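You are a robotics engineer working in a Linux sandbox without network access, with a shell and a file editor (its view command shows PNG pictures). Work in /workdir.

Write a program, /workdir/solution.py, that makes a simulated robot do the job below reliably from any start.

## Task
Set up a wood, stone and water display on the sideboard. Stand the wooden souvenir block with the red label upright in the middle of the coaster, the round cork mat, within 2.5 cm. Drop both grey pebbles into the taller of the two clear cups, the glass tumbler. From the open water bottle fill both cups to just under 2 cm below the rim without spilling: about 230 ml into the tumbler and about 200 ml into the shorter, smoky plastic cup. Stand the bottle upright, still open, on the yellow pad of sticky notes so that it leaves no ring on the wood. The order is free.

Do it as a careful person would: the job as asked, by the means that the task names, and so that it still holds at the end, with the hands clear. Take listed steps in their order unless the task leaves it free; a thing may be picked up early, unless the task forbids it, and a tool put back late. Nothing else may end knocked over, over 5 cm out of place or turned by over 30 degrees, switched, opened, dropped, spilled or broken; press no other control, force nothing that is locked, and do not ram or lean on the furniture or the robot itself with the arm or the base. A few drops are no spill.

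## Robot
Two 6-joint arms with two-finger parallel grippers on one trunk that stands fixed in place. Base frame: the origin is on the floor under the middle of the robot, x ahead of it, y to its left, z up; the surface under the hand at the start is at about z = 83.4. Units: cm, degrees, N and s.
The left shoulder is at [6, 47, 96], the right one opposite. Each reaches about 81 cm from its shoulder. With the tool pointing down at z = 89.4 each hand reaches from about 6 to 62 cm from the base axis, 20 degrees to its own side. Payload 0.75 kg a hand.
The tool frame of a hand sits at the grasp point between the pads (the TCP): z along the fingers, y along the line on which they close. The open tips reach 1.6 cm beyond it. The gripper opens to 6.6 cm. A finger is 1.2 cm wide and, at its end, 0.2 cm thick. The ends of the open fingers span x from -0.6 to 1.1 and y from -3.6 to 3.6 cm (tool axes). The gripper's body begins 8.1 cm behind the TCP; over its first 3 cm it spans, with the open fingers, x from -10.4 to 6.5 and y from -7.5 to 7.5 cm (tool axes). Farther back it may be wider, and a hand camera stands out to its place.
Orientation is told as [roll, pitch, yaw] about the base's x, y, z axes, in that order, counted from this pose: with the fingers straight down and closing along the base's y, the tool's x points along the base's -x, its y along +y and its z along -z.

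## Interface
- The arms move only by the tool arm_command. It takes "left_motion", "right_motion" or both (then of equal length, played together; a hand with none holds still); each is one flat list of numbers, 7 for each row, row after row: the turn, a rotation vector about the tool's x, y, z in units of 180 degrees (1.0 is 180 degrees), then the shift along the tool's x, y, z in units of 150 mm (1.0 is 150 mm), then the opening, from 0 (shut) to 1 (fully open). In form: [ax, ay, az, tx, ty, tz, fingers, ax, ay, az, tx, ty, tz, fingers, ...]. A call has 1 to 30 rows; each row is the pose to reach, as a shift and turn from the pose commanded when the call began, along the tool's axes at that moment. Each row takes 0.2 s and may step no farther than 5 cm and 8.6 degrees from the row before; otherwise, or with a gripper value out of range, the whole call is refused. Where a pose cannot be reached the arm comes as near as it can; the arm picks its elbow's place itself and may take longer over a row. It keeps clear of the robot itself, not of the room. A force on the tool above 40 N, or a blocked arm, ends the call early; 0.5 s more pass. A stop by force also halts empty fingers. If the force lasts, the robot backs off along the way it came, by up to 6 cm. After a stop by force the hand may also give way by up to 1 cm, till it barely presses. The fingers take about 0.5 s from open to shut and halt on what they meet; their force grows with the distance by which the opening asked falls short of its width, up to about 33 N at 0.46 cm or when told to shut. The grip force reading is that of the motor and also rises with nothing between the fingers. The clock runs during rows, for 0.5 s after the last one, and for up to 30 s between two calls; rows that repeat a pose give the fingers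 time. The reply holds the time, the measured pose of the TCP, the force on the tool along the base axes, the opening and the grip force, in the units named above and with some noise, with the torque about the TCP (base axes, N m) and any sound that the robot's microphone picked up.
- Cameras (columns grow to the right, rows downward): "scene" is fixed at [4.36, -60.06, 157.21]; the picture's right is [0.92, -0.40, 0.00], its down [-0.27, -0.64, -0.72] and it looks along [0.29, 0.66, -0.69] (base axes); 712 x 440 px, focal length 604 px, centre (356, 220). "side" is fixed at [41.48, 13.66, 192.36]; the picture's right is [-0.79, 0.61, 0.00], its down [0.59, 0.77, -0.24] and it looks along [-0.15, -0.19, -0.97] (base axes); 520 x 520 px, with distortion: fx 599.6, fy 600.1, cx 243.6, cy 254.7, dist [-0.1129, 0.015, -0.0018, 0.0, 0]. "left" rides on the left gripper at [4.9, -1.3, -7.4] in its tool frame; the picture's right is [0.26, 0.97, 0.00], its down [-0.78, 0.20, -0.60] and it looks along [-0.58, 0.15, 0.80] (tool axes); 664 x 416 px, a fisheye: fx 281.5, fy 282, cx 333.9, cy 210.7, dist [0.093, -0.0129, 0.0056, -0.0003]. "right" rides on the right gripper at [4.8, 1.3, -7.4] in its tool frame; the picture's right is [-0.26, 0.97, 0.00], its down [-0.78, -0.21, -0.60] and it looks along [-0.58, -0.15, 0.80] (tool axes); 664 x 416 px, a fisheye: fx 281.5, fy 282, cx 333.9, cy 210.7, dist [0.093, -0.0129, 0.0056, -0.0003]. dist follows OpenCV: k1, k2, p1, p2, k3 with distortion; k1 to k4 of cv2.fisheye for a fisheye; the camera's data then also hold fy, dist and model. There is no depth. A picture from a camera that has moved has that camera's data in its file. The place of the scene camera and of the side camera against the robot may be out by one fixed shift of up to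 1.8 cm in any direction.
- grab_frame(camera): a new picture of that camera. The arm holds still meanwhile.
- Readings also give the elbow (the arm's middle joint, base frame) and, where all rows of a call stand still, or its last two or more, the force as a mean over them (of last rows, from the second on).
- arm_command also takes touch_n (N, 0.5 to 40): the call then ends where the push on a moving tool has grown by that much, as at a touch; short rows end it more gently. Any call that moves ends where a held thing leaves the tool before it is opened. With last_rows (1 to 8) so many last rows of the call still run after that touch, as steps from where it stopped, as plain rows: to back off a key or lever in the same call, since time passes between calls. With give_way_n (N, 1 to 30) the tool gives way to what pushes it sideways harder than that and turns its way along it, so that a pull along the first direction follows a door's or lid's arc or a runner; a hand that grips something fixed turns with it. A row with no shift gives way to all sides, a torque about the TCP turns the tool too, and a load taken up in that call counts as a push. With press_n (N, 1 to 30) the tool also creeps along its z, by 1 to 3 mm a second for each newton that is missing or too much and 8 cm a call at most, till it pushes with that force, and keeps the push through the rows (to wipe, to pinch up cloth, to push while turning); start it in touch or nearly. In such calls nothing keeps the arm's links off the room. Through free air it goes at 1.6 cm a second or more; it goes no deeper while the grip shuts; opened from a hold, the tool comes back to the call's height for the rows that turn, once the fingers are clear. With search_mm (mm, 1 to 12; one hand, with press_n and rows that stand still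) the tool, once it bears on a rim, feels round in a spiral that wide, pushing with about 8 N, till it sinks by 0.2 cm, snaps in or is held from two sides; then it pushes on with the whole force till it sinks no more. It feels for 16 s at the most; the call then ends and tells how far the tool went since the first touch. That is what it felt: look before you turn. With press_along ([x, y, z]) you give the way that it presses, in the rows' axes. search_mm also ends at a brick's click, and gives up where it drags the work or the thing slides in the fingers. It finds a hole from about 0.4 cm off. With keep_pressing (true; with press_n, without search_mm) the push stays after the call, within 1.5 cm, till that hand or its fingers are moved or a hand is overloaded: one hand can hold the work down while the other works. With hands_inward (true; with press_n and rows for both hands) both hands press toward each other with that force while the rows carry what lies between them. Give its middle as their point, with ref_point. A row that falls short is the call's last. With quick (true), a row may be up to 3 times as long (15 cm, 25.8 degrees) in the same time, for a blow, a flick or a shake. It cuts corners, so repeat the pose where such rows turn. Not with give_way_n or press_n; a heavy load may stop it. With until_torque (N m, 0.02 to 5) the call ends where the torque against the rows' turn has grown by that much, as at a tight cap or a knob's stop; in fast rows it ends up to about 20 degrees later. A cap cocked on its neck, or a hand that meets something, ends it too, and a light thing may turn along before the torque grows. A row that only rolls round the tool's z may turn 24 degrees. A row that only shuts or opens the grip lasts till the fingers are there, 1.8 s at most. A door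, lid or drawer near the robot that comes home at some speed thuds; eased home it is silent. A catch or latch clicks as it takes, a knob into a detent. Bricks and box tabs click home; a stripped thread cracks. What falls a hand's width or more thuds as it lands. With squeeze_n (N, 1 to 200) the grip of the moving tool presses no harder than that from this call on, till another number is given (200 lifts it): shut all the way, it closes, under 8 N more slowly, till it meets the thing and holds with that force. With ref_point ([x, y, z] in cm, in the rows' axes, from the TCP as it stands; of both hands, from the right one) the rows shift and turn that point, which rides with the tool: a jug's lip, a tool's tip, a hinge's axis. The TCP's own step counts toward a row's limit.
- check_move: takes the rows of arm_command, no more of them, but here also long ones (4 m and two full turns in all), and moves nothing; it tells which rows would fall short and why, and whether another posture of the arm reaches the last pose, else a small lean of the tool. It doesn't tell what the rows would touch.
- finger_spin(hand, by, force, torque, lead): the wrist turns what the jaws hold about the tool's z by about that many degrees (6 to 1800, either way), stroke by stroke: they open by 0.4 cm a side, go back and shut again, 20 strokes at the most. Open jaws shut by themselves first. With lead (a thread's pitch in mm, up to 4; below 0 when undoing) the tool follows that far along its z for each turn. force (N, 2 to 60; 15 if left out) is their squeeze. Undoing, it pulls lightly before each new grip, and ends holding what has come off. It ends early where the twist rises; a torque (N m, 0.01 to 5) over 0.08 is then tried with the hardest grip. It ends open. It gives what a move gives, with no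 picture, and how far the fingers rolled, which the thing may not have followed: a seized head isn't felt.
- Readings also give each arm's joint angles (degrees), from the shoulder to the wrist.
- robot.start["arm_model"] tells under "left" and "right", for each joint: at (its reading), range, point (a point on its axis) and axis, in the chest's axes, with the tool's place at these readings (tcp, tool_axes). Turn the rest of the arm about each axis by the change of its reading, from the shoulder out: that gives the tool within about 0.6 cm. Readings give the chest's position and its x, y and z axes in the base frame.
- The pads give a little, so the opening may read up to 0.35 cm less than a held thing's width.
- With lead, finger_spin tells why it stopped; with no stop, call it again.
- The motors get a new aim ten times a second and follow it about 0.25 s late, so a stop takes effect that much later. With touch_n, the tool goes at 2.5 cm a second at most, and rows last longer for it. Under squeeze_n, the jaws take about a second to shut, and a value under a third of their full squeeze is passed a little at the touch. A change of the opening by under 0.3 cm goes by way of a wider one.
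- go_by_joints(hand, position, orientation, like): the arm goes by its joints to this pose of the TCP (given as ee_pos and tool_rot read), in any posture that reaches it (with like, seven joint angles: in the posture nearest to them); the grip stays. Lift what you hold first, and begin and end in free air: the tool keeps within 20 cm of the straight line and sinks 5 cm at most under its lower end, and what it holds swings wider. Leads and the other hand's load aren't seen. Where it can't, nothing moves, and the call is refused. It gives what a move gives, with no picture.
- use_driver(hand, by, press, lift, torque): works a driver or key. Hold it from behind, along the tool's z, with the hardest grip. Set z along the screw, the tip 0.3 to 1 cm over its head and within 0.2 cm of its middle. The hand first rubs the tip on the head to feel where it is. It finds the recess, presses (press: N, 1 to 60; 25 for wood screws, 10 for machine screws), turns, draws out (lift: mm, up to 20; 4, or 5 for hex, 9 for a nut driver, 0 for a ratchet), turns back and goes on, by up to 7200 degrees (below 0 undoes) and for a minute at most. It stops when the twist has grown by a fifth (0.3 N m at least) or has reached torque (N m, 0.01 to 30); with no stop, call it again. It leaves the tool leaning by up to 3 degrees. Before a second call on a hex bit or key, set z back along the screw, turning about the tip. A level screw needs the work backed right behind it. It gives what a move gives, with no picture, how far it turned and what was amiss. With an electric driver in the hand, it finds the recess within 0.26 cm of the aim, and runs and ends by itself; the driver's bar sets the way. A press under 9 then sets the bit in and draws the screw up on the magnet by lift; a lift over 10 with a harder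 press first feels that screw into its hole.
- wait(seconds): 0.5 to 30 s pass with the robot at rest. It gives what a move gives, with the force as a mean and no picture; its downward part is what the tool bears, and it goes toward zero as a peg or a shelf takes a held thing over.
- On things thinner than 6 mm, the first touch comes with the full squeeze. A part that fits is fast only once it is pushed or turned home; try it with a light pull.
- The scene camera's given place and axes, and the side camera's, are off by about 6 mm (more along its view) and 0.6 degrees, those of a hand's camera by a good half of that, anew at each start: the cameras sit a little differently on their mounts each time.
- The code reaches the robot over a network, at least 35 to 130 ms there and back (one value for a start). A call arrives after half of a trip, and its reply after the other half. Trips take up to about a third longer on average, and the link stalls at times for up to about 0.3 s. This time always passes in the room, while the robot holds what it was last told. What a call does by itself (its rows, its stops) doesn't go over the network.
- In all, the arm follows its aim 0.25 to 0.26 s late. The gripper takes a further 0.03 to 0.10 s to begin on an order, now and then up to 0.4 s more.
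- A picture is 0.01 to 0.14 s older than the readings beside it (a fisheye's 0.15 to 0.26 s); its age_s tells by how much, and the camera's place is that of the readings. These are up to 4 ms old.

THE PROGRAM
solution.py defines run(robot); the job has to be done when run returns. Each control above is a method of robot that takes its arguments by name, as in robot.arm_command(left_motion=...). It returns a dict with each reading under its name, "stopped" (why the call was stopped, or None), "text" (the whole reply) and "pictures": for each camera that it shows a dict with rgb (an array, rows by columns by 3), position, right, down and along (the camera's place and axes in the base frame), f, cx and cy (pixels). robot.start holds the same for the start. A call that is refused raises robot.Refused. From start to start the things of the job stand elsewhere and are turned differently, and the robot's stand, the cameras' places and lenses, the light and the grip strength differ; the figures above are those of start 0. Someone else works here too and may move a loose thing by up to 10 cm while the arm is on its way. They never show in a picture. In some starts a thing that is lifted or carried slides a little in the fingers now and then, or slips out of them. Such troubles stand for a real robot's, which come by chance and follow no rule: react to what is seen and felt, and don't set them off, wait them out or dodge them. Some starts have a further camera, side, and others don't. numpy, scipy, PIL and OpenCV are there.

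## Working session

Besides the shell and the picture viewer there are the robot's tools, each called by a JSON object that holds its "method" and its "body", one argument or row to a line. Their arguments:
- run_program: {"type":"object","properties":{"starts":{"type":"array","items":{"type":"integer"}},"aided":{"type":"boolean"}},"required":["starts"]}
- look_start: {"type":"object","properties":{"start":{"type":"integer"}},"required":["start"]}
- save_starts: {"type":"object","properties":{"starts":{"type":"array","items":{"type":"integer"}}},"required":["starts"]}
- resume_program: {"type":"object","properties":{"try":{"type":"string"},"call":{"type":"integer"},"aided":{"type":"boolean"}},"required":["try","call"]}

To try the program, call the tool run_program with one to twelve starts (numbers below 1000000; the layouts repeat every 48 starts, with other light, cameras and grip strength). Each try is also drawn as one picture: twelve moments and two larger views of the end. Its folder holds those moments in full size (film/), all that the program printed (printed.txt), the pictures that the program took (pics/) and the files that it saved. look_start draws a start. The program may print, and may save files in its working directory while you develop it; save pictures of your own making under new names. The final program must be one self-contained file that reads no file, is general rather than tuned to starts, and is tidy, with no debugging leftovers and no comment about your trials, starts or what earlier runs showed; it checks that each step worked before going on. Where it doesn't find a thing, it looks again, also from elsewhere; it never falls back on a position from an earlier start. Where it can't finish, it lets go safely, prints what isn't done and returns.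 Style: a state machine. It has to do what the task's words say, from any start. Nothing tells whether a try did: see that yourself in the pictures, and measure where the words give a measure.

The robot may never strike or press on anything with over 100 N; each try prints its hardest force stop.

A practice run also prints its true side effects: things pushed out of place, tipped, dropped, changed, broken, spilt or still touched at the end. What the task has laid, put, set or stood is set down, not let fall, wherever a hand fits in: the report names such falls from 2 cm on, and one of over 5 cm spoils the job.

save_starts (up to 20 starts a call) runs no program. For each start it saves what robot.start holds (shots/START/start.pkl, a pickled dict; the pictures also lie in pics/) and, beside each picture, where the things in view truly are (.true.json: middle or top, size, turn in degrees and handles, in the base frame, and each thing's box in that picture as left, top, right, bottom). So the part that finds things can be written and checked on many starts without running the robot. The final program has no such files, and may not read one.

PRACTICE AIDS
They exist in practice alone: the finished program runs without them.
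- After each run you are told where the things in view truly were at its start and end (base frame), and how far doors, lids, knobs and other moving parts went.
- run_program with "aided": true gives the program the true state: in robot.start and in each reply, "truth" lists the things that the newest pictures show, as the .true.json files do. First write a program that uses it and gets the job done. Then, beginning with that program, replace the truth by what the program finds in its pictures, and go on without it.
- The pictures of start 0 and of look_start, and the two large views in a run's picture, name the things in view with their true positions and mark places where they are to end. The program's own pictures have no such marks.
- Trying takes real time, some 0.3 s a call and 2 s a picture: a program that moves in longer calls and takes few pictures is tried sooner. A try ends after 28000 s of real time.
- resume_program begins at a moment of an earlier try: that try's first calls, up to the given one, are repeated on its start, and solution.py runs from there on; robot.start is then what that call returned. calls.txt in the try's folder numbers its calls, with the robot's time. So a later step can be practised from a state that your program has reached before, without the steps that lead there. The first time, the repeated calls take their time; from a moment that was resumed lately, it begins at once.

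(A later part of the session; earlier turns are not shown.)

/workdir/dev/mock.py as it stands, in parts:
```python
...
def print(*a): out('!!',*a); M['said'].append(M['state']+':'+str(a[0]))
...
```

```bash
cd /workdir; rm -f v/a.png v/lev.png; timeout 550 python dev/levels2.py 034_start211 34.1 -17.9 50.0 -13.0 034_start212 42.5 -11.8 64.2 -7.6 034_start213 30.0 -8.6 55.7 -2.1 034_start214 30.3 -18.0 48.8 -11.0 034_start215 30.3 -9.4 55.0 -7.7 034_start216 38.8 -16.3 59.2 -7.8 034_start217 38.5 -13.5 53.8 -9.8 034_start218 29.6 -19.2 50.5 -18.1; mv v/a.png v/lev.png; python dev/wet.py '034*'; python - <<'EOF'
import math
R={203:(35.9,34.1,36.1,34.2,49.4,-17.7,49.7,-17.7),204:(35.3,19.2,35.6,20.3,53.0,-39.7,52.8,-39.8),205:(32.2,15.9,33.4,17.3,49.2,-29.6,49.2,-29.7),206:(34,11,34.3,11.7,42.9,-31.5,42.6,-31.3),207:(35.5,22,35.6,22.4,48.9,-22.4,49.3,-22.2),208:(32.1,29.1,32.9,29.4,53.8,-24.5,54.6,-24.6),209:(35.7,21.2,35.8,21.4,54.5,-34.2,55,-34.2),210:(31.1,19.4,30.8,19.8,53.9,-21.5,53.7,-21.7),
211:(30.4,10.2,30.4,10.6,51.7,-30.6,52.1,-30.6),212:(46.6,21.5,46.3,21.6,65.7,-26.3,65.4,-26.3),213:(35.3,25.2,34.9,25.6,48.9,-12.1,48.9,-12.4),214:(32.3,8.4,32.5,9.3,52,-42.4,51.8,-42.1),215:(36.2,30.7,36.3,30.7,43.3,-16.4,43.4,-16.2),216:(37.2,17.8,37.4,19.2,60.3,-35.8,60,-34.9),217:(30.4,17.2,30.5,18.1,54.1,-21.7,54.6,-21.8),218:(32.1,14.4,32.4,15.2,52.2,-36.7,52.5,-36.4)}
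print('block',{k:round(math.dist(v[:2],v[2:4]),2) for k,v in R.items()}); print('bottle',{k:round(math.dist(v[4:6],v[6:]),2) for k,v in R.items()})
EOF
cmp solution.py v/final_029.py && cmp solution.py runs/034_start218/solution.py && echo "solution.py is the file that was run"; grep -nE "open\(|pickle|truth|DEV|import os|start ?[0-9]" solution.py; cat runs/029*/printed.txt runs/030*/printed.txt runs/032*/printed.txt runs/034*/printed.txt 2>/dev/null | cut -c1-90 | sort | uniq -c
```

```text
211   tumbler 1.95 below the rim, 228 ml (fit 0.56, ring 0.46)  cup 2.00 below the rim, 192 ml (fit 0.51, ring 0.71)
212   tumbler 2.00 below the rim, 226 ml (fit 0.67, ring 0.42)  cup 1.75 below the rim, 202 ml (fit 0.55, ring 0.83)
213   tumbler 1.95 below the rim, 228 ml (fit 0.61, ring 0.30)  cup 2.00 below the rim, 192 ml (fit 0.34, ring 0.72)
214   tumbler 1.90 below the rim, 230 ml (fit 0.64, ring 0.31)  cup 1.85 below the rim, 198 ml (fit 0.54, ring 0.83)
215   tumbler 1.95 below the rim, 228 ml (fit 0.57, ring 0.35)  cup 1.95 below the rim, 194 ml (fit 0.56, ring 0.93)
216   tumbler 2.00 below the rim, 226 ml (fit 0.53, ring 0.37)  cup 2.00 below the rim, 192 ml (fit 0.45, ring 0.67)
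217   tumbler 1.90 below the rim, 230 ml (fit 0.61, ring 0.42)  cup 1.75 below the rim, 202 ml (fit 0.52, ring 0.74)
218   tumbler 1.75 below the rim, 236 ml (fit 0.55, ring 0.44)  cup 2.20 below the rim, 184 ml (fit 0.43, ring 0.74)
block {203: 0.22, 204: 1.14, 205: 1.84, 206: 0.76, 207: 0.41, 208: 0.85, 209: 0.22, 210: 0.5, 211: 0.4, 212: 0.32, 213: 0.57, 214: 0.92, 215: 0.1, 216: 1.41, 217: 0.91, 218: 0.85}
bottle {203: 0.3, 204: 0.22, 205: 0.1, 206: 0.36, 207: 0.45, 208: 0.81, 209: 0.5, 210: 0.28, 211: 0.4, 212: 0.3, 213: 0.3, 214: 0.36, 215: 0.22, 216: 0.95, 217: 0.51, 218: 0.42}
solution.py is the file that was run
1663:    def is_open(self, task):
1925:        if choice.cost > 30 and self.is_open("bottle"):
      1 Trouble: the cup is not where it was.
      1 Trouble: the pebble 1 is not where it was.
      4 Trouble: the pebble 2 is not where it was.
      2 Trouble: the right arm stopped: stopped in row 1 (right hand): the force on the tool passe
      1 Trouble: the right arm stopped: stopped in row 14 (right hand): the held thing left the to
      2 Trouble: the tumbler is not where it was.
```

View /workdir/v/lev.png

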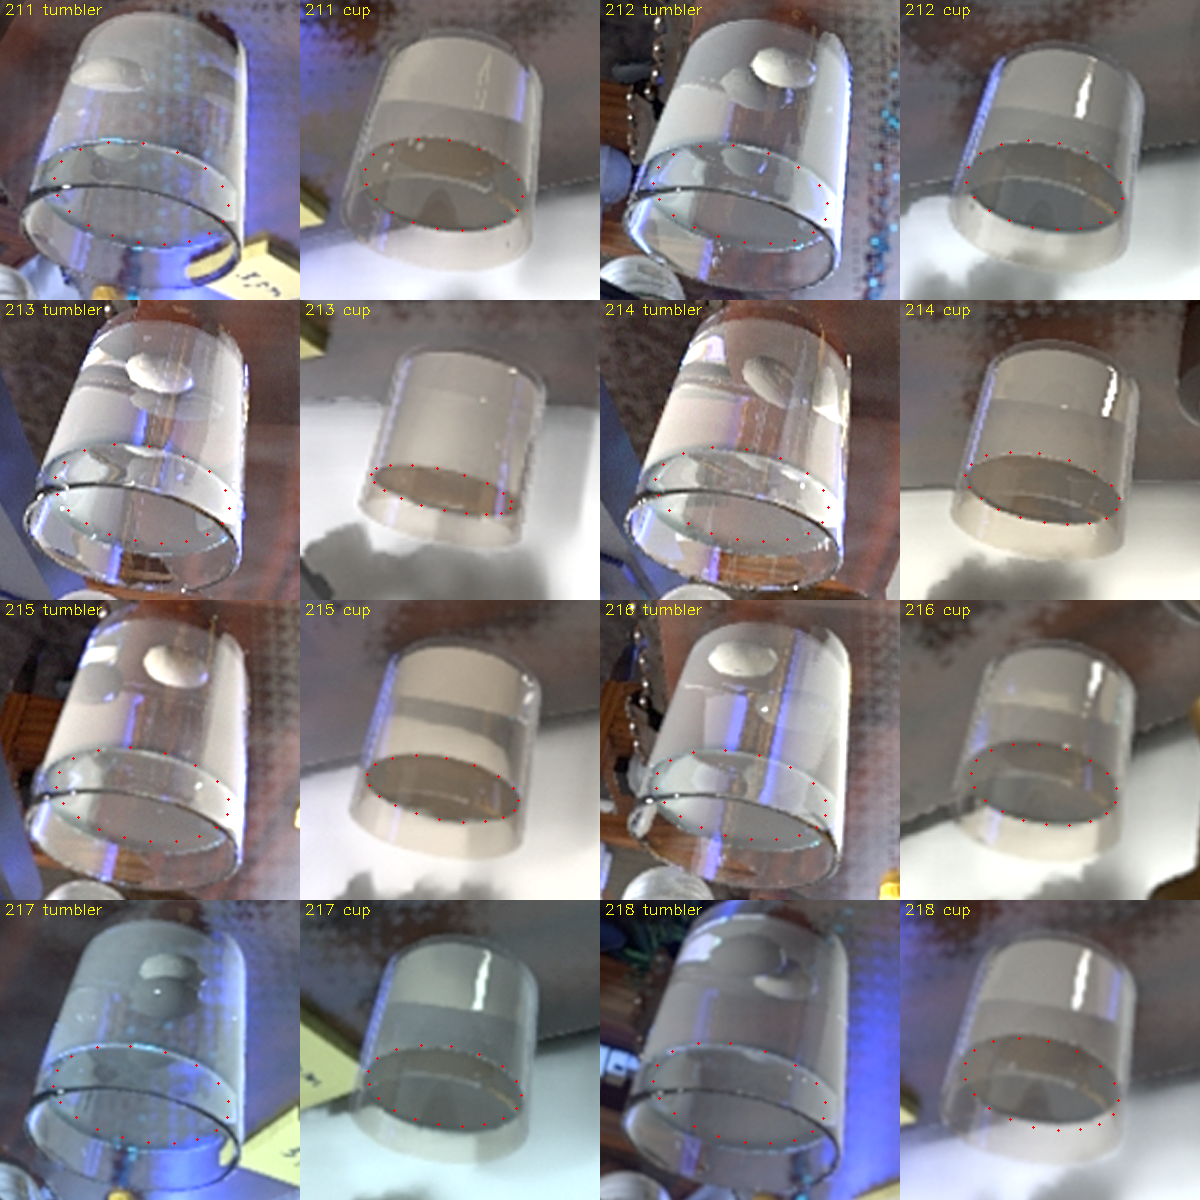

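View /workdir/v/a.png

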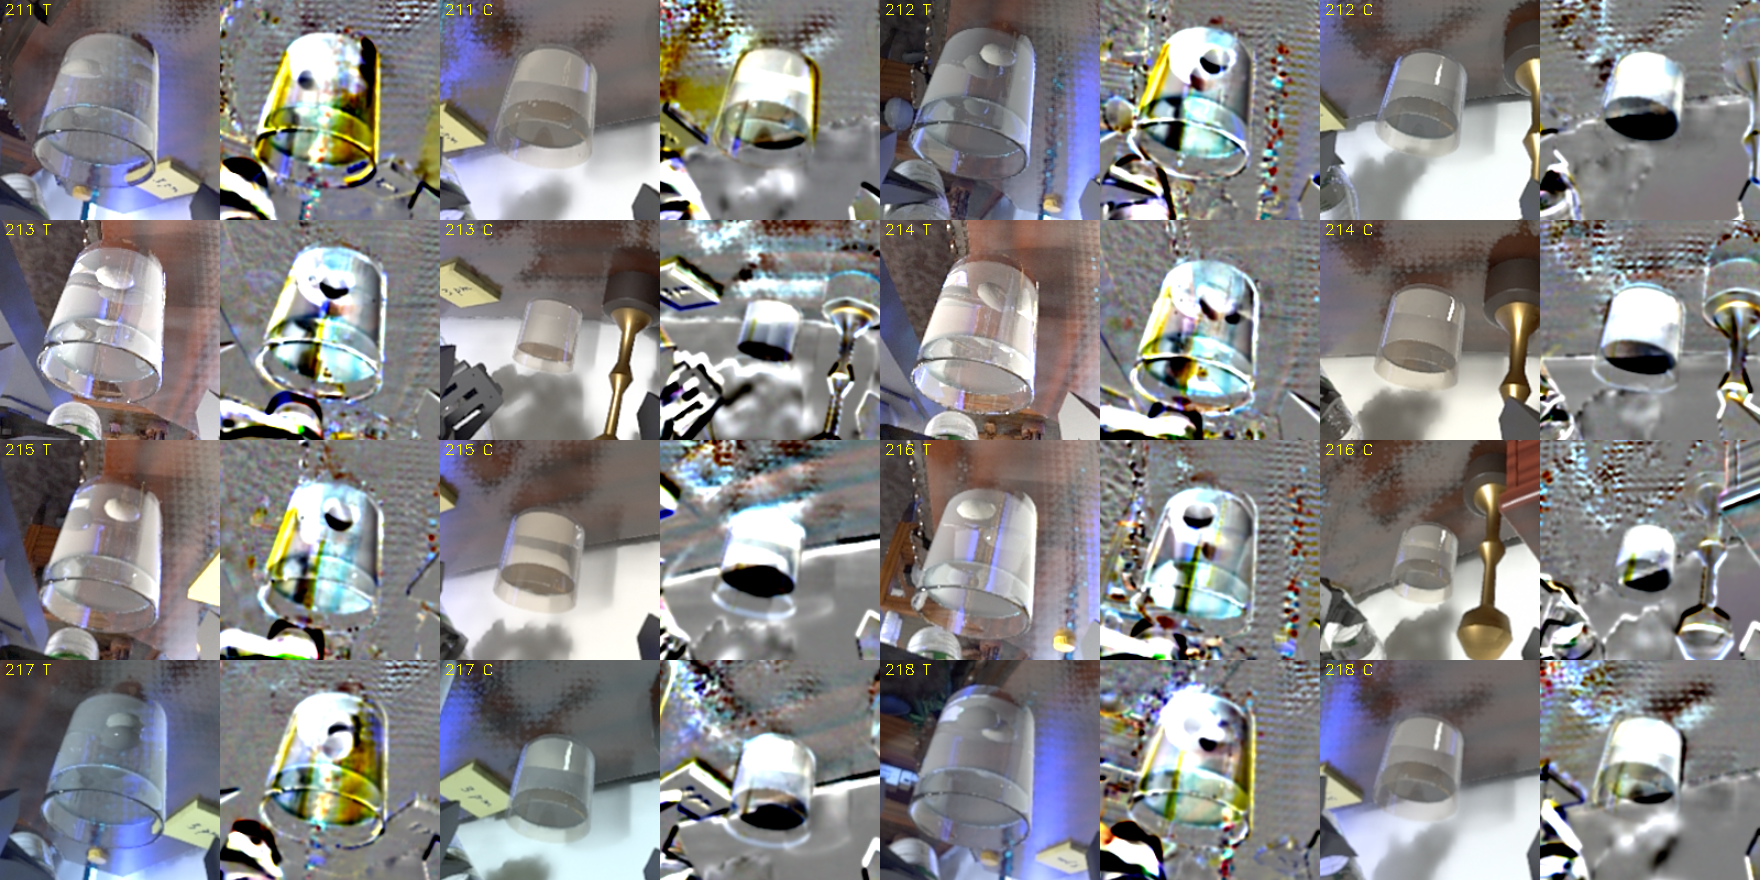

